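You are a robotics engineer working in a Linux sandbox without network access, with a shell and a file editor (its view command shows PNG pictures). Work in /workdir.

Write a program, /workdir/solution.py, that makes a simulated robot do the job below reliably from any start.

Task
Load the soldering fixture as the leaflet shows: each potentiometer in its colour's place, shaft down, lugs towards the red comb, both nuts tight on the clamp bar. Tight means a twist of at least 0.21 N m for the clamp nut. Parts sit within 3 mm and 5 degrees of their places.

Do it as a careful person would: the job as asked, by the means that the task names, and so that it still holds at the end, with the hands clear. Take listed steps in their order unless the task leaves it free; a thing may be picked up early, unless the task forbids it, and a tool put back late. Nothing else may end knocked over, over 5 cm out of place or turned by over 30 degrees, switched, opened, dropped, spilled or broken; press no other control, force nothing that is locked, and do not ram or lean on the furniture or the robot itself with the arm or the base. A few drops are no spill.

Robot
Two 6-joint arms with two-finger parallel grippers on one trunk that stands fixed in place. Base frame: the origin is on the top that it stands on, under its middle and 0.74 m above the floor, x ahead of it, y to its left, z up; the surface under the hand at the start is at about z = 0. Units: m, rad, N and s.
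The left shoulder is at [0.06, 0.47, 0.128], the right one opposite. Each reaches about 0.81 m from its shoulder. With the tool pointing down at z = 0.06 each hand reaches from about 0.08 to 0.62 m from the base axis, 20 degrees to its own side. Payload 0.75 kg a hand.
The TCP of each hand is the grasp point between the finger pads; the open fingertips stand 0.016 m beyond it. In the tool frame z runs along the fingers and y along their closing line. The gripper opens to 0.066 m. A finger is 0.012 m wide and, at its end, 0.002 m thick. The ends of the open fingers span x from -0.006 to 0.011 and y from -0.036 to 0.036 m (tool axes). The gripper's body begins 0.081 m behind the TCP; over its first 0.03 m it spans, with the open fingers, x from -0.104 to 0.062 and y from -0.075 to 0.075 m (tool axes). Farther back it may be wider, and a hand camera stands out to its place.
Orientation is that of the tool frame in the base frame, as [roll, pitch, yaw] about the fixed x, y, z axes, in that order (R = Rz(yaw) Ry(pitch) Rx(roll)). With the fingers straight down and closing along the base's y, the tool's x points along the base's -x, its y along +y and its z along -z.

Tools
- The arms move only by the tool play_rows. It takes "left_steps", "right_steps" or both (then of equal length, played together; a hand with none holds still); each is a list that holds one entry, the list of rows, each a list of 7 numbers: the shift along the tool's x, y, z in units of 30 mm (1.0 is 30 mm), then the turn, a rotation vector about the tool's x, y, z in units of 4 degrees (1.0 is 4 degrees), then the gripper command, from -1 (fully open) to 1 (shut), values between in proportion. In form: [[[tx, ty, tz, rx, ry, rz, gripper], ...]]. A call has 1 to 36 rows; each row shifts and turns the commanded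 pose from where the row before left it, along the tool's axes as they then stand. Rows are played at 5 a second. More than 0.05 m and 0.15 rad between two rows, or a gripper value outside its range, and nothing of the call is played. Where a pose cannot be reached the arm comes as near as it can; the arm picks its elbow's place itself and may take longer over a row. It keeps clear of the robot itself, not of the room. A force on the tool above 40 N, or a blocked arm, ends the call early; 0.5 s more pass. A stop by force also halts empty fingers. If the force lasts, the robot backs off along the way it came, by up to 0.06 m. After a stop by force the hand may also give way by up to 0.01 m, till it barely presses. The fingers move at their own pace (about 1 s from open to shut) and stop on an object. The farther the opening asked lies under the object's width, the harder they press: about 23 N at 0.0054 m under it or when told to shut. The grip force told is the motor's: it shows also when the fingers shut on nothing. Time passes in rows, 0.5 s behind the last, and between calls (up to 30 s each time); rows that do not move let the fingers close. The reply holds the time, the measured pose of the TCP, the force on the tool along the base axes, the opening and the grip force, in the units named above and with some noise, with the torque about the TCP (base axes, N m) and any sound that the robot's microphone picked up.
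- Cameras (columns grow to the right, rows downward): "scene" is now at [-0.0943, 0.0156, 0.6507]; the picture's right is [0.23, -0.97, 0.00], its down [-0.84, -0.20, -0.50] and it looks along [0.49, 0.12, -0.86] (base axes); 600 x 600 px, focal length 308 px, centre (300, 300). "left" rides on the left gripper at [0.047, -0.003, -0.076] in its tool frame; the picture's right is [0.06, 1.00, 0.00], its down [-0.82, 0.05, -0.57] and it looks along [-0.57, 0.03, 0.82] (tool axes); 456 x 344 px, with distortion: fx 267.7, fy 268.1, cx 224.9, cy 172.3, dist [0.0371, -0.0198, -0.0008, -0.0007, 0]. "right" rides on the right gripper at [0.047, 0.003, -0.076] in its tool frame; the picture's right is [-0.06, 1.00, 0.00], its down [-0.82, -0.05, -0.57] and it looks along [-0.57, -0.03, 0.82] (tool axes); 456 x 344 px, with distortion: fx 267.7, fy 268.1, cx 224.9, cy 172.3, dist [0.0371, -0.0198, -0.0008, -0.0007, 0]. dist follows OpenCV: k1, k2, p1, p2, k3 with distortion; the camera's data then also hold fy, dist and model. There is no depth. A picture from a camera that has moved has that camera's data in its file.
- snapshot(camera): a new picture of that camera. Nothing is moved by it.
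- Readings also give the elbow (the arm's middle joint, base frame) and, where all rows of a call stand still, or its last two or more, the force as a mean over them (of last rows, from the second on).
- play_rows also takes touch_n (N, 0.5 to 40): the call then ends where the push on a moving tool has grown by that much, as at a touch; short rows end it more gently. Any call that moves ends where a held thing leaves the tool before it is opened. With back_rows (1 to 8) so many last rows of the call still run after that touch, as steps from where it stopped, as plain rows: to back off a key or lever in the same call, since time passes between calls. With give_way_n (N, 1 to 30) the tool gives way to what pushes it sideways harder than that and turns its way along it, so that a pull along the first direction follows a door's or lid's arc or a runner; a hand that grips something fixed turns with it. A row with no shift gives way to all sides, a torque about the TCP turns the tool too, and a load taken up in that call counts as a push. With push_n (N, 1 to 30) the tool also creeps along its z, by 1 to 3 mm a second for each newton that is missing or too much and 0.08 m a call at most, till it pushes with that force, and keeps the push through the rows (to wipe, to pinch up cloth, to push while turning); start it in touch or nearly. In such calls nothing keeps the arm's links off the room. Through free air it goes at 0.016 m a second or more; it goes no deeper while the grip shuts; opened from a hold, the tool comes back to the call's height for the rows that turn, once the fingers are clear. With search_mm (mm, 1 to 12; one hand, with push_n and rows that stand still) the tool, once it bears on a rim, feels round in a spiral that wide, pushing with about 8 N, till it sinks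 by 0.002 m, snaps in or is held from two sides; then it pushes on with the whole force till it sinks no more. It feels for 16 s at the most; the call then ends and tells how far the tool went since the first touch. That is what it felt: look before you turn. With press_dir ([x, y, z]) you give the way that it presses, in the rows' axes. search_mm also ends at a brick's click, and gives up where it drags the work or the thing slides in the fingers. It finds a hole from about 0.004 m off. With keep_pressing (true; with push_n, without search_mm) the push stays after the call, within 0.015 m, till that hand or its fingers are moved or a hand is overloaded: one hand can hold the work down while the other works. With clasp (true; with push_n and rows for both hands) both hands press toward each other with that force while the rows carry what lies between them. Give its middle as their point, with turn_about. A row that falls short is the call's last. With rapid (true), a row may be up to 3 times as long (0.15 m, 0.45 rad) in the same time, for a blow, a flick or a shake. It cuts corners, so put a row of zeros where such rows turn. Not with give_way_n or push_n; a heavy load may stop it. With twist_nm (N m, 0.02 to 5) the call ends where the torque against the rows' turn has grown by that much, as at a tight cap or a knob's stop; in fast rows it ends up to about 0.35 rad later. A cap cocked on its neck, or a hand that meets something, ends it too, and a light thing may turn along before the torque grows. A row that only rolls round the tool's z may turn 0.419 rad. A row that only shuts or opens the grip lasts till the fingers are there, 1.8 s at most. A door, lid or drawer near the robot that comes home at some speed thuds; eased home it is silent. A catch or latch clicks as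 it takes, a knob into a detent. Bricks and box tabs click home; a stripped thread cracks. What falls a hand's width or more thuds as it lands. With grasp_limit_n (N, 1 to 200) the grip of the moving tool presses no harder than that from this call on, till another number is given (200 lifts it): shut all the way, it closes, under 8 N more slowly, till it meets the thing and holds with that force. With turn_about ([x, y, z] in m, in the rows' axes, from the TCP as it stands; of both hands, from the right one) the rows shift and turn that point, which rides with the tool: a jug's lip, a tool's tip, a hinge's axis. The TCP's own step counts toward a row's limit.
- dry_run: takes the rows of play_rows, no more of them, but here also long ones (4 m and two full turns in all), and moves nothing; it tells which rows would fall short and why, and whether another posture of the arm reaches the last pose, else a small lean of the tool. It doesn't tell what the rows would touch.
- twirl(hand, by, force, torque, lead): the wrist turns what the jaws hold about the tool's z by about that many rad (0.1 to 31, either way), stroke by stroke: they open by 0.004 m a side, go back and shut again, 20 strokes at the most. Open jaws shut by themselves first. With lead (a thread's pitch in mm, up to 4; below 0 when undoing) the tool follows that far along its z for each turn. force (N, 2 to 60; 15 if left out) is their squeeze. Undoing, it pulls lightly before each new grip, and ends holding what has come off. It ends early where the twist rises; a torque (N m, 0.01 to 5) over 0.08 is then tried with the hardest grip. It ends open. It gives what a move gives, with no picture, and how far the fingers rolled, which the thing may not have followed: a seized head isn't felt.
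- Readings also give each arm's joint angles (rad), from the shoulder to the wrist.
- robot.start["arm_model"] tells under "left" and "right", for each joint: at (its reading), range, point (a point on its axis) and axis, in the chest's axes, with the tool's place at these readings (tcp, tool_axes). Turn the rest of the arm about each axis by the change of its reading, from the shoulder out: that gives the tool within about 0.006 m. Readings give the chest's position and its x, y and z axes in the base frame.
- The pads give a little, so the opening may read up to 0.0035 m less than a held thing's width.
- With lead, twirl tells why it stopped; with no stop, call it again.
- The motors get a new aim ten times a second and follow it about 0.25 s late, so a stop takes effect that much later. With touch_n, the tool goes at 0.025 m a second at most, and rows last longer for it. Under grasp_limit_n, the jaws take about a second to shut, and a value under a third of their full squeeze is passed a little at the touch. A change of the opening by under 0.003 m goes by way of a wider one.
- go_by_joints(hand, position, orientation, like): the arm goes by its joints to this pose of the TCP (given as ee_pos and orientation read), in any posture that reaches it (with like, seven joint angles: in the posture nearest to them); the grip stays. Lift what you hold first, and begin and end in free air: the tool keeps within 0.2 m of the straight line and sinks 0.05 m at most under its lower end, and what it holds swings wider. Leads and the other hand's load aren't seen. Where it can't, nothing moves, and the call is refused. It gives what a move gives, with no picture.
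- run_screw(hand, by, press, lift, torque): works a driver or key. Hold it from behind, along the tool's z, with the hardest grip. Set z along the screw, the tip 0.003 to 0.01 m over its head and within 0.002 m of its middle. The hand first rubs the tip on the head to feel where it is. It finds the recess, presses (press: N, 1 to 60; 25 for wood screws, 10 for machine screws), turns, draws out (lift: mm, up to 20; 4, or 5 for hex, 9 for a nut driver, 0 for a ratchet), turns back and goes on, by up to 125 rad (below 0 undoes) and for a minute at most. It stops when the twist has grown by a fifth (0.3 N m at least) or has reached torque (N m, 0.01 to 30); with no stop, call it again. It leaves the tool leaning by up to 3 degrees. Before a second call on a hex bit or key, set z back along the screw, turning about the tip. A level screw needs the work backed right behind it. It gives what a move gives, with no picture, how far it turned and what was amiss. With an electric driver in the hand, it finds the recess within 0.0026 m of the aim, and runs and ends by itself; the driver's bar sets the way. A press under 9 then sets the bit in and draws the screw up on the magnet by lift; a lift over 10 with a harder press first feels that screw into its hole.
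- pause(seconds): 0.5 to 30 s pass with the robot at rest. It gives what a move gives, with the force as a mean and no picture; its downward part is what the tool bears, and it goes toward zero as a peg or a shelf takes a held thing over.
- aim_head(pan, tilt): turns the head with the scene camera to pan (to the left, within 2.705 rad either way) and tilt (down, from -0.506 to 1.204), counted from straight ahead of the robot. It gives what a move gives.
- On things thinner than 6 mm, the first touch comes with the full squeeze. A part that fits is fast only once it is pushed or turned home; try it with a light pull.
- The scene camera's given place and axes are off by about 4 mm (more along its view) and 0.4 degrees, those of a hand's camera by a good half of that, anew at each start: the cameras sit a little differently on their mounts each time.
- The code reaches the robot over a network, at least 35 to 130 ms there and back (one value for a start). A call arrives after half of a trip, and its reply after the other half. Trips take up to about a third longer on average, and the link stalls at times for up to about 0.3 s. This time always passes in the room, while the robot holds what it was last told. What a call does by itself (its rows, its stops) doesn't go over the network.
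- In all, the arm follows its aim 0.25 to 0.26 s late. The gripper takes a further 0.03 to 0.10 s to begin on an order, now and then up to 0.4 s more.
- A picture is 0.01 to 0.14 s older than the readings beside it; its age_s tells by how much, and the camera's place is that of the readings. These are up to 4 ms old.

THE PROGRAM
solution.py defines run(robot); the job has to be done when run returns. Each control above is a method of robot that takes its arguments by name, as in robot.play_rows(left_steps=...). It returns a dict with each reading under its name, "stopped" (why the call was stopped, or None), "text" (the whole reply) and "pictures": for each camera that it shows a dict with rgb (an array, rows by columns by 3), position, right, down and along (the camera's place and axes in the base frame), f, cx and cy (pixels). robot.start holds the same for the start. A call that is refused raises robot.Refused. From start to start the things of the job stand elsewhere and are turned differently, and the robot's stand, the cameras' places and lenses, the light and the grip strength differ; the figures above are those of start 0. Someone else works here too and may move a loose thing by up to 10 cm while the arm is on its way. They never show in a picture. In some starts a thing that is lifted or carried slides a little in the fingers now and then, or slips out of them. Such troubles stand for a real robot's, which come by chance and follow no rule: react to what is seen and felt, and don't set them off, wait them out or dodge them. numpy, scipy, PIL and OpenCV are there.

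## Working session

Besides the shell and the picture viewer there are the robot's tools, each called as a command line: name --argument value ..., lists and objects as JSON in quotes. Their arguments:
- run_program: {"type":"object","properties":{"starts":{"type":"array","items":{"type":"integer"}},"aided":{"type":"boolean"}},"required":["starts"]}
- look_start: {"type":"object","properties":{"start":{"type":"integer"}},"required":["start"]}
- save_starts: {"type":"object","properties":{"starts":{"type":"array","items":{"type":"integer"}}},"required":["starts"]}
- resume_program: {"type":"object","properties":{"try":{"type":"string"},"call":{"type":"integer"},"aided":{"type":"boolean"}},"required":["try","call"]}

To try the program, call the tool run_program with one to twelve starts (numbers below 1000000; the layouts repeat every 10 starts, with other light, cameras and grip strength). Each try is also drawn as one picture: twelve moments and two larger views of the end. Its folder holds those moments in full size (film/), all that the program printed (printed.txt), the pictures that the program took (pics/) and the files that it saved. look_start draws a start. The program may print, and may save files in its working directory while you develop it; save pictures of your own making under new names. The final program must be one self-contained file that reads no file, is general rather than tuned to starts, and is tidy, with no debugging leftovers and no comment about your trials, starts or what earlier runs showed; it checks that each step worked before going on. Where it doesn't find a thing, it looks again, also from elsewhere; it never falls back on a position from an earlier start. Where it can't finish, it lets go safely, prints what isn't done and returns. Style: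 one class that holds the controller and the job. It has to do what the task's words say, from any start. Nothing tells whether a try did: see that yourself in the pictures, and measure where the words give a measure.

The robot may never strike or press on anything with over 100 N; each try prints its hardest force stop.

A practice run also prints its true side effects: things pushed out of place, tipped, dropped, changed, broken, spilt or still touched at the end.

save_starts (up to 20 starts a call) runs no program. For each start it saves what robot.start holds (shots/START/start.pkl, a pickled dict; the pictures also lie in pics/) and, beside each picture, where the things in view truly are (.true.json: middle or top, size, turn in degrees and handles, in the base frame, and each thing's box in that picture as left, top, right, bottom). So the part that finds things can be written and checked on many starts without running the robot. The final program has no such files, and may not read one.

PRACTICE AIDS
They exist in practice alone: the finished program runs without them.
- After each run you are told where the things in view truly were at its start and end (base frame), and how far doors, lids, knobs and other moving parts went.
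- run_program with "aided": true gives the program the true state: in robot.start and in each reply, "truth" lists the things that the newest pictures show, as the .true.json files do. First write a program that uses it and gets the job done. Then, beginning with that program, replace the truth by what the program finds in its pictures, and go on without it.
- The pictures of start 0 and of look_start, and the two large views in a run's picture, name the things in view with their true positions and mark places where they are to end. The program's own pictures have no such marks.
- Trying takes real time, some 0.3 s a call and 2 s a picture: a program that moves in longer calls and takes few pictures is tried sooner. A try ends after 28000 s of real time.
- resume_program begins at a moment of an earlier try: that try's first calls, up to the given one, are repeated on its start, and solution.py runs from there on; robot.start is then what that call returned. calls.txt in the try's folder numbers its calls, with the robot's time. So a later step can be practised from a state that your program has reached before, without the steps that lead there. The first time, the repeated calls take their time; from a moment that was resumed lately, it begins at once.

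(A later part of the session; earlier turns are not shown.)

```bash
cd /workdir && sed -n 268,463p src/20_class.py; sed -n 1,42p src/25_find.py
```

```text
        vague = set(self.unexamined()) - set(BARS)
        found = [(self.pose(name), self.UNKNOWN_POT_BULK if name in vague else self.shapes[thing.kind])
                 for name, thing in self.things.items() if name not in skip]
        found += [(np.eye(4), self.TRUNK_BULK)] + [(self.footing(side) @ shift(*arm.shoulder[:2]), self.BASE_BULK)
                                                   for side, arm in self.arms.items()]
        return found + [body for hand in SIDE if hand not in skip for body in self.arm_bodies(hand)]

    def hidden(self, origin, points, skip):
        """Which of these points in the room lie behind a known thing or an arm."""
        covered = np.zeros(len(points), bool)
        for pose, body in self.bodies(skip):
            to_local = inverse(pose)
            boxes = body.boxes + np.array([[0.6], [-0.6]]) * MM
            covered |= crossings(apply(to_local, origin), apply(to_local, points), boxes).min(axis=1) < 0.999
        return covered

    def uncovered(self, view, skip=()):
        """The pixels that no arm or known thing covers, but for those in `skip`."""
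        free, to_camera = self.free_pixels(view), inverse(self.eye(view))
        for pose, body in self.bodies([view.camera, *skip]):
            for corners in body.boxes:
                points = apply(to_camera @ pose, box(*corners.T))
                if points[:, 2].min() < 0.01 < points[:, 2].max():
                    points = apply(to_camera @ pose, bulk([corners / MM], 15).cloud)
                if len(points := points[points[:, 2] > 0.01]):
                    cv2.fillConvexPoly(free, cv2.convexHull(np.int32(self.pixels(view, points).round())), 0)
        return free

    # ------------------------------------------------------------------ matching outlines

    def outline(self, view, name):
        """The visible outline of a thing: pixels, outward normals and how the unknowns move them."""
        thing = self.things[name]
        model, eye = self.shapes[thing.kind], self.eye(view)
        relative = inverse(eye) @ self.pose(name)
        origin = inverse(relative)[:3, 3]
        if name == "nest" and ((quarter := quarter_of(unit(origin * (0, 1, 1)) + self.pose(name)[2, :3])) or not thing.examined):
            model = self.shapes["nest", quarter]
        sight = model.at - origin
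        index = np.flatnonzero(np.sum(sight * model.face_a, 1) * np.sum(sight * model.face_b, 1) < 0)
        points = apply(relative, model.at[index])
        pixel = self.pixels(view, points)
        along = self.pixels(view, apply(relative, model.at[index] + model.along[index])) - pixel
        outward = unit(np.cross(sight[index], model.along[index]))
        outward *= np.sign(np.sum(outward * (model.face_a + model.face_b)[index], 1))[:, None]
        outward *= np.linalg.norm(sight[index], axis=1)[:, None] / view.focal[0]
        beside = model.at[index] + 1.5 * outward
        free = self.free_pixels(view) if not thing.kind.startswith("finger") else np.pad(
            np.ones(np.subtract(view.rgb.shape[:2], 8)), 4)
        column, row = np.clip(pixel.round(), 0, np.subtract(free.shape[::-1], 1)).astype(int).T
        keep = (points[:, 2] > 0.02) & (free[row, column] > 0) & (model.rank[index] < np.linalg.norm(along, axis=1) / 2)
        behind = crossings(origin, model.at[index] + 0.4 * outward, model.boxes + np.array([[0.05], [-0.05]]) * MM)
        behind[model.owner[index, None] == np.arange(len(model.boxes))] = np.inf
        keep &= behind.min(axis=1) > np.where(model.owner[index] < 0, max(0.98, 1 - 0.008 / np.linalg.norm(origin)), 2)
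        if thing.kind in COLOURS:
            keep &= (model.owner[index] >= 0) | (unit(sight[index])[:, 2] < -0.45)
        keep[keep] = ~self.hidden(eye[:3, 3], apply(self.pose(name), beside[keep]), [view.camera, name, *self.unexamined()])
        index, points, pixel = index[keep], points[keep], pixel[keep]
        normal = unit(along[keep][:, ::-1] * (1, -1))
        normal *= np.sign(np.sum(normal * (self.pixels(view, apply(relative, beside[keep])) - pixel), 1))[:, None]
        pull = np.column_stack([normal, -np.sum(normal * points[:, :2], 1) / points[:, 2]]) * view.focal[0] / points[:, 2:]
        return SimpleNamespace(name=name, view=view, pixel=pixel, normal=normal, tone=model.tone[index],
                               crosswise=np.abs(unit(model.along[index])[:, 0]) < 0.5,
                               rough=np.hypot(1, KNURL * (thing.kind == "nut") * view.focal[0] / points[:, 2]),
                               rows=np.hstack([pull, np.cross(points, pull)]),
                               twists=adjoint(inverse(eye)) @ (self.thing_twists(name) - self.eye_twists(view)))

    def scan(self, edge, reach):
        """Reads the picture across each outline point: offsets, how well a sharp edge fits there, and its steepness."""
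        offsets = np.arange(-reach - 5, reach + 5.1, 0.5)
        grid = edge.pixel[:, None] + offsets[:, None] * edge.normal[:, None]
        sideways = 0.7 * edge.normal[:, None, ::-1] * (1, -1)
        rgb = sum(cv2.remap(edge.view.rgb, np.float32(grid + k * sideways), None, cv2.INTER_LINEAR,
                            borderMode=cv2.BORDER_REPLICATE) for k in (-1, 0, 1)) / 3
        light = (rgb / 140) ** GAMMA
        fits = np.zeros((len(grid), len(offsets) - 18))
        for tone in set(edge.tone):
            level = tone_of(rgb[edge.tone == tone], tone)
            step, slope = level[:, 6:-12] - level[:, 12:-6], level[:, :-18] - level[:, 18:]
            fits[edge.tone == tone] = step - np.maximum(slope - step, 0) * 0.6
        if not self.things[edge.name].kind.startswith("finger"):
            fits *= cv2.remap(self.free_pixels(edge.view, 2), np.float32(grid[:, 9:-9]), None, cv2.INTER_NEAREST)
        return offsets[9:-9], fits, np.linalg.norm(light[:, 10:-8] - light[:, 8:-10], axis=2)

    def find_edges(self, edge, limit):
        """Sets each outline point's distance to the edge that it most likely is, and the trust in that."""
        spread = np.sqrt(np.sum(edge.rows @ (edge.twists @ self.covariance @ edge.twists.T) * edge.rows, 1))
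        spread = np.maximum(np.minimum(spread, limit), edge.rough)
        offsets, fits, steep = self.scan(edge, int(2.5 * spread.max() + 1))
        peak = np.zeros(steep.shape, bool)
        peak[:, 1:-1] = (steep[:, 1:-1] >= steep[:, :-2]) & (steep[:, 1:-1] > steep[:, 2:])
        fits = cv2.dilate(fits, np.ones((1, 5)))
        score = peak * np.clip(fits, 0, 0.8) * np.exp(-0.25 * (offsets / spread[:, None]) ** 2)
        rows, best = np.arange(len(score)), np.clip(score.argmax(axis=1), 1, len(offsets) - 2)
        before, at, after = (steep[rows, best + k] for k in (-1, 0, 1))
        edge.gap = offsets[best] + 0.25 * np.clip((before - after) / np.minimum(before - 2 * at + after, -1e-6), -1, 1)
        edge.trust = peak[rows, best] * np.clip(fits[rows, best] * 4 - 0.6, 0, 1)
        edge.spread = spread

    def search(self, edges):
        """Moves the state to the best of many draws from its uncertainty, for outlines that may be far off."""
        values, vectors = np.linalg.eigh(self.covariance)
        root = vectors * np.sqrt(np.maximum(values, 0))
        moves = [edge.rows @ edge.twists @ root for edge in edges]
        _, sizes, basis = np.linalg.svd(np.vstack(moves), full_matrices=False)
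        basis = basis[sizes > 0.7 * np.sqrt(sum(map(len, moves)))]
        if not len(basis):
            return
        moves = [move @ basis.T for move in moves]
        scans = [self.scan(edge, int(min(3.5 * np.linalg.norm(move, axis=1).max() + 3, 70))) for edge, move in zip(edges, moves)]
        draws, width = self.random.normal(size=(1500, len(basis))) * 1.2, 1.0
        for _ in range(7):
            score = -0.004 * np.sum(draws ** 2, axis=1)
            for move, (offsets, fits, _) in zip(moves, scans):
                blur = max(0.6 * width * np.sqrt(np.mean(np.sum(move ** 2, 1))), 1)
                thin = slice(None, None, len(move) // 120 + 1)
                field = cv2.GaussianBlur(np.clip(fits[thin], 0, 0.7), (int(3 * blur) * 2 + 1, 1), blur) * max(blur / 3, 1)
                place = np.clip((draws @ move[thin].T - offsets[0]) * 2, 0, len(offsets) - 1).round().astype(int)
                score += field[np.arange(len(field)), place].mean(axis=1) * len(move) / sum(map(len, moves))
            best = draws[np.argsort(-score)[:30]]
            width *= 0.55
            draws = np.vstack([best, np.repeat(best, 25, axis=0) + self.random.normal(size=(750, len(basis))) * width * 0.6])
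        self.state = self.state + root @ (best[0] @ basis)

    def outlines(self, views, names):
        found = [self.outline(view, name) for view in views for name in names if self.in_sight(view, name)]
        return [edge for edge in found if len(edge.pixel) >= 10]

    def in_sight(self, view, name):
        if view.camera == "scene" and self.things[name].kind in COLOURS:
            return False
        points = apply(inverse(self.eye(view)) @ self.pose(name), self.shapes[self.things[name].kind].at[::7])
        pixels = self.pixels(view, points[points[:, 2] > 0.02])
        return np.any(np.all((pixels > 0) & (pixels < view.rgb.shape[1::-1]), axis=1))

    def refine(self, views, names, prior):
        """One robust Kalman update from the outlines; returns the new covariance and each thing's matching share."""
        spread = self.covariance
        edges, posterior = [], spread
        for limit in (4, 3, 1.5, 1):
            edges = self.outlines(views, names)
            for edge in edges:
                self.find_edges(edge, limit)
            origin = self.state.copy()
            for cut in (2.5, 1.6, 1.0, 1.0):
                information, pull = np.zeros_like(spread), np.zeros(len(prior))
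                for edge in edges:
                    edge.miss = edge.gap - edge.rows @ (edge.twists @ (self.state - origin))
                    weight = edge.trust * np.clip(1 - (edge.miss / (cut * (edge.spread + 0.3))) ** 2, 0, 1) ** 2
                    weight /= edge.view.noise ** 2 * (1 + len(weight) / 80)
                    bias = np.column_stack([edge.normal, np.ones(len(weight))]) * edge.view.bias
                    weighted = edge.rows.T * weight
                    weighted -= weighted @ bias @ np.linalg.solve(np.eye(3) + bias.T * weight @ bias, bias.T * weight)
                    information += edge.twists.T @ (weighted @ edge.rows) @ edge.twists
                    pull += edge.twists.T @ (weighted @ (edge.gap + edge.rows @ (edge.twists @ (origin - prior))))
                posterior = np.linalg.solve(np.eye(len(prior)) + spread @ information, spread)
                self.state = prior + posterior @ pull
        self.edges = edges
        return (posterior + posterior.T) / 2, {name: self.share([edge for edge in edges if edge.name == name])
                                               for name in dict.fromkeys(edge.name for edge in edges)}

    def share(self, edges):
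        """The share of one thing's outline that matches; a bar's long edges do not make up for its ends."""
        hits = np.concatenate([(edge.trust > 0.2) & (np.abs(edge.miss) < edge.rough) for edge in edges])
        ends = hits[np.concatenate([edge.crosswise for edge in edges])]
        return min(hits.mean(), ends.mean() + 0.25 if self.things[edges[0].name].kind in BARS and len(ends) > 12 else 1)

    def fit(self, views, names, *searches):
        """Refines the state from these pictures, after a wide search for each group of things in `searches`.

        Returns the matching share of each thing in sight. Things that match badly leave the state as it is.
        """
        prior = self.state.copy()
        for group in searches:
            if edges := self.outlines(views, group):
                self.search(edges)
        covariance, match = self.refine(views, names, prior)
        good = [name for name in match if match[name] >= self.MATCH]
        if not good:
            self.state, covariance = prior, self.covariance
        elif len(good) < len(match):
            covariance, again = self.refine(views, good, prior)
            match.update(again)
        self.covariance = covariance
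        return match

    def fit_fingers(self, view):
        """Finds how the hand's camera sits, from the open fingers."""
        names = [f"finger{s}" for s in (-1, 1)]
        for name, s in zip(names, (-1, 1)):
            self.put(name, name, shift(y=s * self.arms[view.camera].opening / 2), [0.1, 0.1, 0.1, 0.2, 0.2, 0.2], view.camera)
        match = self.fit([view], names, names)
        for name in names:
            self.forget(name)
        return min(match.values(), default=0)

    # ------------------------------------------------------------------ finding things

    def on_bench(self, points, margin=0.0):
        x, y = apply(inverse(self.pose("plate")), points).T[:2] / MM
        return (BENCH_X[0] + margin < x) & (x < BENCH_X[1] - margin) & (BENCH_Y[0] + margin < y) & (y < BENCH_Y[1] - margin)

    def plan_view(self, view, height, skip):
        """The picture laid on a level plane in cells of 2 mm: colours, which cells show, and where they are."""
        x, y = np.meshgrid(np.arange(-0.12, 0.7, 2 * MM), np.arange(-0.42, 0.68, 2 * MM))
        cells = np.stack([x, y, np.full_like(x, height)], axis=-1)
        pixels = np.float32(self.pixels(view, apply(inverse(self.eye(view)), cells)))
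        shown = cv2.remap(self.uncovered(view, skip), pixels, None, cv2.INTER_NEAREST) > 0
        if "plate" in self.things:
            shown &= self.on_bench(cells.reshape(-1, 3), -30).reshape(x.shape)
        return cv2.remap(view.rgb, pixels, None, cv2.INTER_LINEAR), shown, cells

    def pattern(self, kind, rgb, table):
        """Spots on a block (x and y in mm, weight) and a field over the plan view on which they add up where it lies."""
        if kind == "nest":
            dark = tone_of(rgb, "dark")
            spots = [(x, 0, 1 / 14) for x in (-STUD_X, *PLACES_X[:-1], STUD_X)] + [(x + 15.5, 0, -1 / 14) for x in PLACES_X[:-1]]
            spots += [(x + s * 8.8, -11.5, 1 / 45) for x in PLACES_X for s in ENDS]
            field = 5 * (cv2.GaussianBlur(dark, (0, 0), 0.8) - cv2.GaussianBlur(dark, (0, 0), 2.5))
            tinted = cv2.dilate(np.uint8(tone_of(rgb, "wood") > 0.7), np.ones((3, 3)))
            return np.array(spots), np.clip(field, 0, 1 - tinted)
        low, high = self.shapes["nest" if kind == "blank" else kind].boxes[0] / MM * (1, 0.8 if kind == "blank" else 1, 1)
        x, y = np.meshgrid(np.arange(low[0] - 13, high[0] + 14, 2), np.arange(low[1] - 13, high[1] + 14, 2))
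        outside = np.maximum.reduce([low[0] - x, x - high[0], low[1] - y, y - high[1]])
        weights = (outside < 0) / np.sum(outside < 0) - (outside > 4) / np.sum(outside > 4)
        tone = {"plate": "dark", "rack": "wood", "comb": "red", "clamp": "orange", "blank": "bright"}[kind]
        field = 1.3 * (tone_of(rgb, tone) - tone_of(table, tone))
        if kind == "plate":
            field = 0.7 * field - 0.25
        if kind == "clamp":
            field -= 2 * np.maximum(tone_of(rgb, "red") - 0.6, 0)
        if kind == "comb":
            field -= np.maximum(tone_of(rgb, "green") + 0.6, 0)
        if kind == "blank":
            light = np.uint8(np.clip(rgb.min(axis=2), 0, 255))
            field = 4 * np.log((light + 8.0) / (cv2.morphologyEx(light, cv2.MORPH_OPEN, np.ones((19, 19))) + 8.0)) - 0.2
        return np.column_stack([x.ravel(), y.ravel(), weights.ravel()]), np.clip(field, 0, 1)
```

```bash
cd /workdir && cat src/30_motion.py src/35_plan.py src/40_look.py
```

```text
    # ------------------------------------------------------------------ moving

    def note(self, reply):
        """Takes in a reply's readings; the fine TCP position sharpens the coarsely rounded angles."""
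        for hand, arm in self.arms.items():
            q = arm.signs * np.array(reply[hand + "_joint angles"])[arm.joints]
            read, tcp, twists = self.read_pose(reply, hand), self.links(hand, q)[-1], self.joint_twists(hand, q)
            rows = np.vstack([12 * (twists[:3] + np.cross(twists[3:].T, tcp[:3, 3]).T), twists[3:], np.eye(6)])
            misses = np.r_[12 * (read - tcp)[:3, 3], turn_of(read @ inverse(tcp)), np.zeros(6)]
            arm.q = q + np.linalg.lstsq(rows, misses, rcond=None)[0]
            arm.opening, arm.push = reply[hand + "_opening"], reply[hand + "_wrist_force"][2]
            arm.twist = reply[hand + "_wrist_torque"][2]
        return reply

    def play(self, hand, aims):
        """Commands these joint angles, one set a row; a row that would be too long is split. False if rows fell short."""
        arm = self.arms[hand]
        rows, ends, whole = [], [], True
        for aim in aims:
            start = ends[-1] if ends else arm.aim
            step = inverse(self.links(hand, start)[-1]) @ self.links(hand, aim)[-1]
            parts = int(max(np.linalg.norm(step[:3, 3]) / 0.046, np.linalg.norm(turn_of(step)) / 0.14)) + 1
            if np.array_equal(aim[:5], start[:5]):
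                parts = int(abs(aim[5] - start[5]) / 0.4) + 1
            for part in range(1, parts + 1):
                before = ends[-1] if ends else arm.aim
                ends.append(start + (aim - start) * part / parts)
                step = inverse(self.links(hand, before)[-1]) @ self.links(hand, ends[-1])[-1]
                rows.append(np.r_[step[:3, 3] / 0.03, turn_of(step) / (4 * DEG), arm.grip].round(9).tolist())
        for first in range(0, len(rows), 36):
            reply = self.note(self.robot.play_rows(**{hand + "_steps": [rows[first:first + 36]]}))
            arm.aim = ends[first:first + 36][-1]
            if reply["stopped"] or "out of reach" in reply["text"]:
                self.guess_aim(hand)
                whole = False
            if reply["stopped"]:
                raise RuntimeError(f"the {hand} arm stopped: {reply['stopped']}")
        return whole

    def guess_aim(self, hand):
        """Notes that the arm's aim is known only roughly, as after a stop."""
        arm = self.arms[hand]
        arm.aim = arm.q - (self.lag(hand, arm.q, True) + self.lag(hand, arm.q, False)) / 2
        arm.aim_known = False

    def regain_aim(self, hand):
        """Gives the arm an aim that is known exactly, about where it is; for free air."""
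        arm = self.arms[hand]
        self.guess_aim(hand)
        pose = self.links(hand, arm.aim)[-1]
        readings = np.zeros(7)
        readings[arm.joints] = arm.signs * arm.aim
        self.note(self.robot.go_by_joints(hand=hand, position=pose[:3, 3].tolist(), like=readings.tolist(),
                                          orientation=Rotation.from_matrix(pose[:3, :3]).as_euler("xyz").tolist()))
        arm.aim_known = True

    def lag(self, hand, q, rising):
        """How far each joint comes to rest off its aim, by the way that it came; the shoulder's grows with its load."""
        _, shoulder, elbow, _, wrist, tcp = self.links(hand, np.r_[0, q[1:]])
        lever = np.dot((0.3, 0.45, 0.25), [link[0, 3] - shoulder[0, 3] for link in (elbow, wrist, tcp)])
        sag = np.eye(6)[1] * max(lever, 0.08)
        weight = np.array([0, 0.008, 0.014, 0, 0, 0]) * (self.load_of(hand) == "nest")
        return self.arms[hand].learnt + weight + np.where(rising, self.RISING_LAG + 0.015 * sag, self.FALLING_LAG + 0.108 * sag)

    def slack(self, hand):
        """How far each joint's aim has to go before the joint turns back."""
        return self.lag(hand, self.arms[hand].q, False) - self.lag(hand, self.arms[hand].q, True)

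    def glide(self, hand, path, touching=False):
        """Drives the joints along a path of one set of angles a row, and learns their lag unless they may touch."""
        arm = self.arms[hand]
        q, aim, rising, slack = arm.q, arm.aim, arm.rising, self.slack(hand)
        aims, moved = [], np.zeros(6, bool)
        for goal in path:
            moving = np.abs(goal - q) > np.where((goal > q) == rising, 1e-4, 0.05 * slack)
            turning = moving & ((goal > q) != rising)
            rising = rising ^ turning
            if turning.any():
                aim = np.where(turning, q - self.lag(hand, q, rising), aim)
                aims.append(aim)
            q = np.where(moving, goal, q)
            aim = np.where(moving, q - self.lag(hand, q, rising), aim)
            aims.append(aim)
            moved |= moving
        arm.rising = rising
        whole = self.play(hand, aims)
        if not touching and np.linalg.norm((self.tool(hand) - self.tool(hand, q))[:3, 3]) > 0.022:
            raise RuntimeError(f"the {hand} hand did not get where it was sent")
        if whole and not touching and arm.push < self.TOUCH:
            surprise = moved * (arm.q - arm.aim - self.lag(hand, arm.q, rising))
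            arm.learnt = arm.learnt + 0.5 * np.clip(surprise, -0.02, 0.02)

    def line(self, hand, pose, pace=0.012, touching=False):
        """Moves the tool straight to a pose nearby."""
        start = self.tool(hand)
        step, turn = (pose - start)[:3, 3], turn_of(inverse(start) @ pose)
        rows = max(np.linalg.norm(step), 0.15 * np.linalg.norm(turn)) / pace
        path = [self.joints_for(hand, shift(*share * step) @ start @ frame(turn=share * turn)) for share in ramp(rows)]
        if any(q is None for q in path):
            raise RuntimeError(f"the {hand} hand cannot reach along a line")
        self.glide(hand, path, touching)

    def lift(self, hand, height):
        """Raises the arm's aim straight up, wherever it lies, as far as the arm reaches and its links stay clear."""
        arm, room = self.arms[hand], self.room(hand)
        start, least = self.links(hand, arm.aim)[-1], min(self.gaps(hand, arm.aim, room, arm.opening)[0], 6 * MM) - 2 * MM
        aims = (self.solve(hand, shift(z=share * height) @ start) for share in ramp(height / 0.01))
        self.play(hand, takewhile(lambda aim: aim is not None and self.gaps(hand, aim, room, arm.opening)[0] > least, aims))

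    def roll(self, hand, angle):
        """Rolls the wrist briskly to this angle of its joint."""
        arm = self.arms[hand]
        arm.rising = np.r_[arm.rising[:5], angle > arm.aim[5]]
        self.play(hand, [np.r_[arm.aim[:5], angle]])

    def grip(self, hand, opening):
        """Opens the fingers so far, or shuts them for an opening of zero."""
        arm = self.arms[hand]
        arm.grip = 1 - 2 * opening / FULL_OPENING
        self.play(hand, [arm.aim])

    def rates(self, hand, key):
        """How each joint moves a frame that rides on the tool, in that frame's axes."""
        to_key = inverse(self.tool(hand) @ key) @ self.footing(hand)
        return adjoint(to_key) @ self.joint_twists(hand, self.arms[hand].q + self.value(hand)[:6])

    def correction(self, hand, key, goal, tolerance):
        """Joint steps that bring a frame on the tool to a goal. A joint stays if moving it would blur more than
        it mends, as after a turn back."""
        arm, slack, scale = self.arms[hand], self.slack(hand), in_units(tolerance)
        rows = self.rates(hand, key) / scale[:, None]
        wanted = twist_of(inverse(self.tool(hand) @ key) @ goal) / scale
        options = []
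        for used in map(np.array, product((False, True), repeat=6)):
            step = np.zeros(6)
            step[used] = np.linalg.lstsq(rows[:, used], wanted, rcond=None)[0]
            blur = used * np.where((step > 0) == arm.rising, 8e-4, 1.2e-3 + 0.06 * slack)
            options.append((np.sum((wanted - rows @ step) ** 2) + np.sum((rows * blur) ** 2) + used.any(), step))
        return min(options, key=lambda option: option[0])[1]

    def settle(self, hand, key, goal, tolerance):
        """Nudges the joints till a frame on the tool is about at a goal. Returns how far off it stays."""
        for count in range(10):
            step, miss = self.correction(hand, key, goal, tolerance), np.linalg.norm((self.tool(hand) @ key - goal)[:3, 3])
            if not step.any() or self.arms[hand].push > 2 * self.TOUCH or miss < (count - 3) * 0.9 * MM or count == 9:
                return miss
            self.glide(hand, [self.arms[hand].q + step])

    # ------------------------------------------------------------------ keeping clear

    def reach(self, hand, pose):
        """Joint angles for this tool pose, or None if there are none that work well."""
        q = self.joints_for(hand, pose)
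        return q if q is not None and np.all((self.POSTURES[:, 0] < q) & (q < self.POSTURES[:, 1])) else None

    def radius(self, hand, pose):
        return np.linalg.norm((pose[:3, 3] - self.arms[hand].shoulder)[:2])

    def whim(self, pose):
        """A cost for tool poses like those of this step's setbacks, and a random one, so that another way gets tried."""
        alike = sum(np.linalg.norm((pose - other)[:2, 3]) < 0.04 and np.sum(pose[:3, :3] * other[:3, :3]) > 2.87
                    for other in self.setbacks)
        return 2 * alike + self.random.random() * min(len(self.setbacks), 4)

    def load_of(self, hand):
        return next((name for name, thing in self.things.items() if thing.hand == hand), None)

    def scenery(self):
        """(pose, bulk) of the walls, of what stands along them, and of the leaflet with the space behind it."""
        bench, leaflet = (self.pose(name) if name in self.things else shift(z=-2) for name in ("plate", "leaflet"))
        return [(bench, self.WALLS_BULK), (bench, self.CLUTTER_BULK), (leaflet, self.LEAFLET_BULK)]

    def room(self, hand, skip=()):
        """What this arm must not meet: the walls alone, and everything."""
        scenery = self.scenery()
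        return merged(scenery[:1]), merged(scenery + self.bodies([hand, self.load_of(hand), "leaflet", *skip]))

    def gaps(self, hand, q, room, opening, load=None):
        """How clear the arm's links and the hand with its load are of the room, and how high the hand is."""
        upper_arm, forearm, gripper = self.arm_bodies(hand, q, opening)
        carried = [gripper] + ([(gripper[0] @ self.local_pose(load), self.shapes[self.things[load].kind])] if load else [])
        foot, spread = (*self.arms[hand].shoulder[:2], 0.022), np.maximum((opening - 0.04) / 2, [-0.0065] * 2 + [0] * 3)
        shy = np.linalg.norm(apply(self.links(hand, q)[-1], self.KEEP_OFF[:, :3]) - foot, axis=1) - self.KEEP_OFF[:, 3] - spread
        return np.array([min(distance(*upper_arm, room[0]), distance(*forearm, room[1]), *shy),
                         min(distance(*body, room[1]) for body in carried),
                         min(apply(pose, body.cloud)[:, 2].min() for pose, body in carried)])

    def rows_between(self, hand, start, goal):
        """How many rows a move by the joints takes."""
        step = inverse(self.links(hand, start)[-1]) @ self.links(hand, goal)[-1]
        return max(np.linalg.norm(step[:3, 3]) / 0.04, np.linalg.norm(turn_of(step)) / 0.125, np.abs(goal - start).max() / 0.135)

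    def waypoints(self, hand, start, goal, scatter):
        """Places to pass through: above both ends, farther in and out, in the open between them, and scattered about these."""
        found = []
        for q, out, up in product((start, goal), (0, 0.05, 0.12, -0.06, -0.14), (0.025, 0.07, 0.15)):
            found.append(self.reach(hand, shift(out * np.cos(q[0]), out * np.sin(q[0]), up) @ self.tool(hand, q)))
        for share, radius, height in product((0, 0.5, 1), (0.3, 0.42), (0.15, 0.27)):
            base = start[0] + share * (goal[0] - start[0])
            place = (*self.arms[hand].shoulder[:2] + radius * np.array([np.cos(base), np.sin(base)]), height)
            if (q := self.reach(hand, tool_down(place, base))) is not None:
                found += [np.r_[q[:5], roll] for roll in {0: [start[5]], 1: [goal[5]]}.get(share, [start[5], goal[5]])]
        farthest = max(LIFTING_REACH, self.radius(hand, self.tool(hand, goal)) + MM) if self.load_of(hand) == "nest" else np.inf
        found = [q for q in found if q is not None]
        if scatter:
            found += [np.clip(q + scatter * self.random.normal(size=6), *self.POSTURES.T) for q in found + [start, goal] * 8]
        return [q for q in found if self.radius(hand, self.tool(hand, q)) < farthest]

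    def route(self, hand, goal, margin, scatter):
        """The quickest chain of joint moves to a goal that keeps a margin (less near its ends), or None."""
        start, opening, room, load = self.arms[hand].q, self.arms[hand].opening, self.room(hand), self.load_of(hand)
        ends = [(self.tool(hand, q)[:3, 3], self.gaps(hand, q, room, opening, load)) for q in (start, goal)]

        def clear(q):
            place = self.tool(hand, q)[:3, 3]
            need = np.min([gaps - MM + 12 * margin * np.linalg.norm(place - end) * np.array([0.3, 1, 3]) for end, gaps in ends]
                          + [(margin, margin, 0.036 + margin)], axis=0)
            return np.all(self.gaps(hand, q, room, opening, load) >= need)

        def passable(a, b):
            count = int(self.rows_between(hand, a, b) * 2.5) + 3
            shares = sorted((np.arange(count) + 0.5) / count, key=lambda share: share * count * 0.618 % 1)
            return all(clear(a + (b - a) * share) for share in [0.03, 0.97, *shares])

        if passable(start, goal):
            return [start, goal]
        nodes = [start, goal, *filter(clear, self.waypoints(hand, start, goal, scatter))]
        costs = np.array([[self.rows_between(hand, a, b) + 3 for b in nodes] for a in nodes])
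        costs[0, 1], passed = np.inf, set()
        while (before := dijkstra(costs, indices=0, return_predecessors=True)[1])[1] >= 0:
            chain = [1]
            while chain[0]:
                chain.insert(0, before[chain[0]])
            for edge in set(zip(chain, chain[1:])) - passed:
                if not passable(nodes[edge[0]], nodes[edge[1]]):
                    costs[edge] = costs[edge[::-1]] = np.inf
                    break
                passed.add(edge)
            else:
                return [nodes[index] for index in chain]
        return None

    def travel(self, hand, pose, opening=None):
        """Brings the tool to a pose by a clear way; an empty hand may narrow before that or widen after it."""
        arm, self.goal = self.arms[hand], pose
        if not arm.aim_known:
            self.regain_aim(hand)
        if opening and opening < arm.opening - 1.5 * MM:
            self.grip(hand, opening)
        goal = self.joints_for(hand, pose)
        chains = (self.route(hand, goal, margin * MM, scatter) for margin, scatter in ((18, 0), (9, 0.06), (4, 0.1), (4, 0.2)))
        if goal is None or not (chain := next(filter(None, chains), None)):
            raise RuntimeError(f"the {hand} arm has no clear way")
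        care = 1.6 if self.load_of(hand) == "nest" else 1
        self.glide(hand, [a + (b - a) * share for a, b in zip(chain, chain[1:])
                          for share in ramp(max(care * self.rows_between(hand, a, b), 1.1))])
        if opening and opening > arm.opening + 1.5 * MM:
            self.grip(hand, opening)

    def park(self, hand):
        """Takes an arm to its side, out of the other's way and the head's view."""
        pose = tool_down((0.33, 0.42 * SIDE[hand], 0.28), 0)
        if np.abs(twist_of(inverse(self.tool(hand)) @ pose) / in_units([40, 40, 40, 20, 20, 20])).max() > 1:
            self.travel(hand, pose)

    def park_both(self):
        for hand in ("right", "left"):
            self.park(hand)

    # ------------------------------------------------------------------ looking

    def view(self, camera):
        return self.make_view(camera, self.robot.snapshot(camera=camera)["pictures"][camera])

    def look(self, views, name=None):
        """Fits everything known to these pictures, with a wider search for one thing."""
        names = [each for each in self.things if each not in ("leaflet", *self.unexamined())]
        large = [each for each in names if each in ("plate", "rack", *BARS) and each != name and not self.things[each].hand]
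        match = self.fit(views, names, large, [name] if name else [])
        if name in match and self.things[name].kind in COLOURS and self.best_twin(name, self.pot_judge(views, name))[1] > 0.25:
            match[name] = 0
        return match

    def face(self, hand, point, span, headings=range(0, 360, 30), leans=(0, 15, -15, 30, -30, 45), skip=(), anew=False):
        """Brings a hand's camera to see a point from a distance, in the open part of its picture; `anew`: from another side."""
        mount, options, room = self.mount(hand), [], self.room(hand)
        sight = mount[:3, 3] + span * np.array([-np.sin(17 * DEG), 0, np.cos(17 * DEG)])
        side = unit((self.tool(hand) @ mount)[:3, 3] - point)
        for heading, lean, farther in product(headings, leans, (0, 0.035, 0.08)):
            pose = tool_down(point, heading * DEG, lean * DEG) @ shift(*-sight * (1 + farther / span))
            if (q := self.reach(hand, pose)) is not None:
                change = np.arccos(min(side @ unit((pose @ mount)[:3, 3] - point), 1))
                cost = self.rows_between(hand, self.arms[hand].q, q) + abs(lean - leans[0]) / 2 + farther / 0.003
                cost += 200 * self.hidden((pose @ mount)[:3, 3], np.array([point]), [hand, *skip])[0]
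                options.append((cost + 2 * anew * max(32 - change / DEG, 0) + 5 * self.whim(pose), q, pose))
        for _, q, pose in sorted(options, key=lambda option: option[0]):
            if np.all(self.gaps(hand, q, room, FULL_OPENING) > (0.012, 0.02, 0.05)):
                return self.travel(hand, pose, FULL_OPENING)
        raise RuntimeError(f"the {hand} camera has no clear view")

    def calibrate(self, hand):
        """Looks at the bench in several postures, so that the arm's errors become known."""
        plate = self.pose("plate")
        if hand == "left":
            plans = [((-170, -25), 0.3, 0, 0), ((-160, -25), 0.22, -90, 15), ((-160, -25), 0.19, 60, -15), ((150, -25), 0.2, -60, 20)]
        else:
            plans = [((230, -50), 0.3, 60, 0), ((170, -30), 0.22, 90, 20), ((270, -60), 0.2, 0, -10), ((250, -90), 0.2, 160, 0)]
        self.park(self.other(hand))
        good = 0
        for place, span, heading, lean in plans:
            self.face(hand, apply(plate, np.array([*place, 30]) * MM), span, [heading + turn for turn in (0, 30, -30, 60, -60)],
                      [lean + more for more in (0, 15, -15, 30)], self.named(*COLOURS, "nut"))
            view = self.view(hand)
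            large = self.named("plate", "rack", *BARS)
            good += max(self.fit([view], large + self.named("nut"), large).values(), default=0) > 0.7
        if good < 2:
            raise RuntimeError(f"the {hand} camera's pictures do not fit the bench")

    def survey(self):
        """Looks over the bench from the head: notes the parts that are new or have moved, forgets those gone."""
        view = self.view("scene")
        match = self.look([view])
        for kind in reversed(BARS):
            if kind not in self.things or not self.things[kind].seated:
                self.find_block(view, kind, match.get(kind, 0))
        for name in self.named("nut"):
            if not self.things[name].seated and match.get(name, 0) < 0.7:
                self.forget(name)
        step = self.open_step()
        if step and step.kind == "nut" and not step.part:
            self.start_nut(self.new_name("nut"), step)
            if self.fit([view], [step.part]).get(step.part, 0) < 0.7:
                self.drop_nut(step)
        self.spot_pots(view)
        self.spot_nuts(view)

    def seek(self, kind):
        """Looks for a missing part from the head, then with the hands' cameras all over the bench."""
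        self.park_both()
        self.survey()
        for x, y in ((0, -40), (-170, 60), (-300, 0), (-170, -150), (0, -200), (40, 110), (200, -180), (220, 60), (350, -100)):
            if self.loose(kind):
                return
            hand = "left" if x < 100 else "right"
            self.park(self.other(hand))
            try:
                self.face(hand, apply(self.pose("plate"), (x * MM, y * MM, 0.02)), 0.27, skip=list(self.things))
            except RuntimeError as trouble:
                print("trouble:", trouble)
                continue
            view = self.view(hand)
            self.look([view])
            if kind in BARS:
                self.find_block(view, kind)
            self.spot_pots(view)
            self.spot_nuts(view)
        if not self.loose(kind):
            raise RuntimeError(f"no loose {kind} part is in sight")

    def examine(self, name):
        """Finds how a potentiometer stands, from two sides close by."""
        hand = "left" if self.radius("left", self.pose(name)) < 0.62 else "right"
        self.park(self.other(hand))
        self.things[name].examined, views = False, []
        while name in self.things and len(views) < 2:
            for view in views:
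                self.keep(view)
            self.face(hand, apply(self.pose(name), BODY), 0.145, skip=self.named(*COLOURS), anew=bool(views))
            views.append(self.view(hand))
            self.look(views[-1:])
            self.spot_pots(views[-1])
        if name not in self.things or not self.identify(views, name):
            if name in self.things:
                self.forget(name)
            raise RuntimeError("a potentiometer was not where it had been seen")
```

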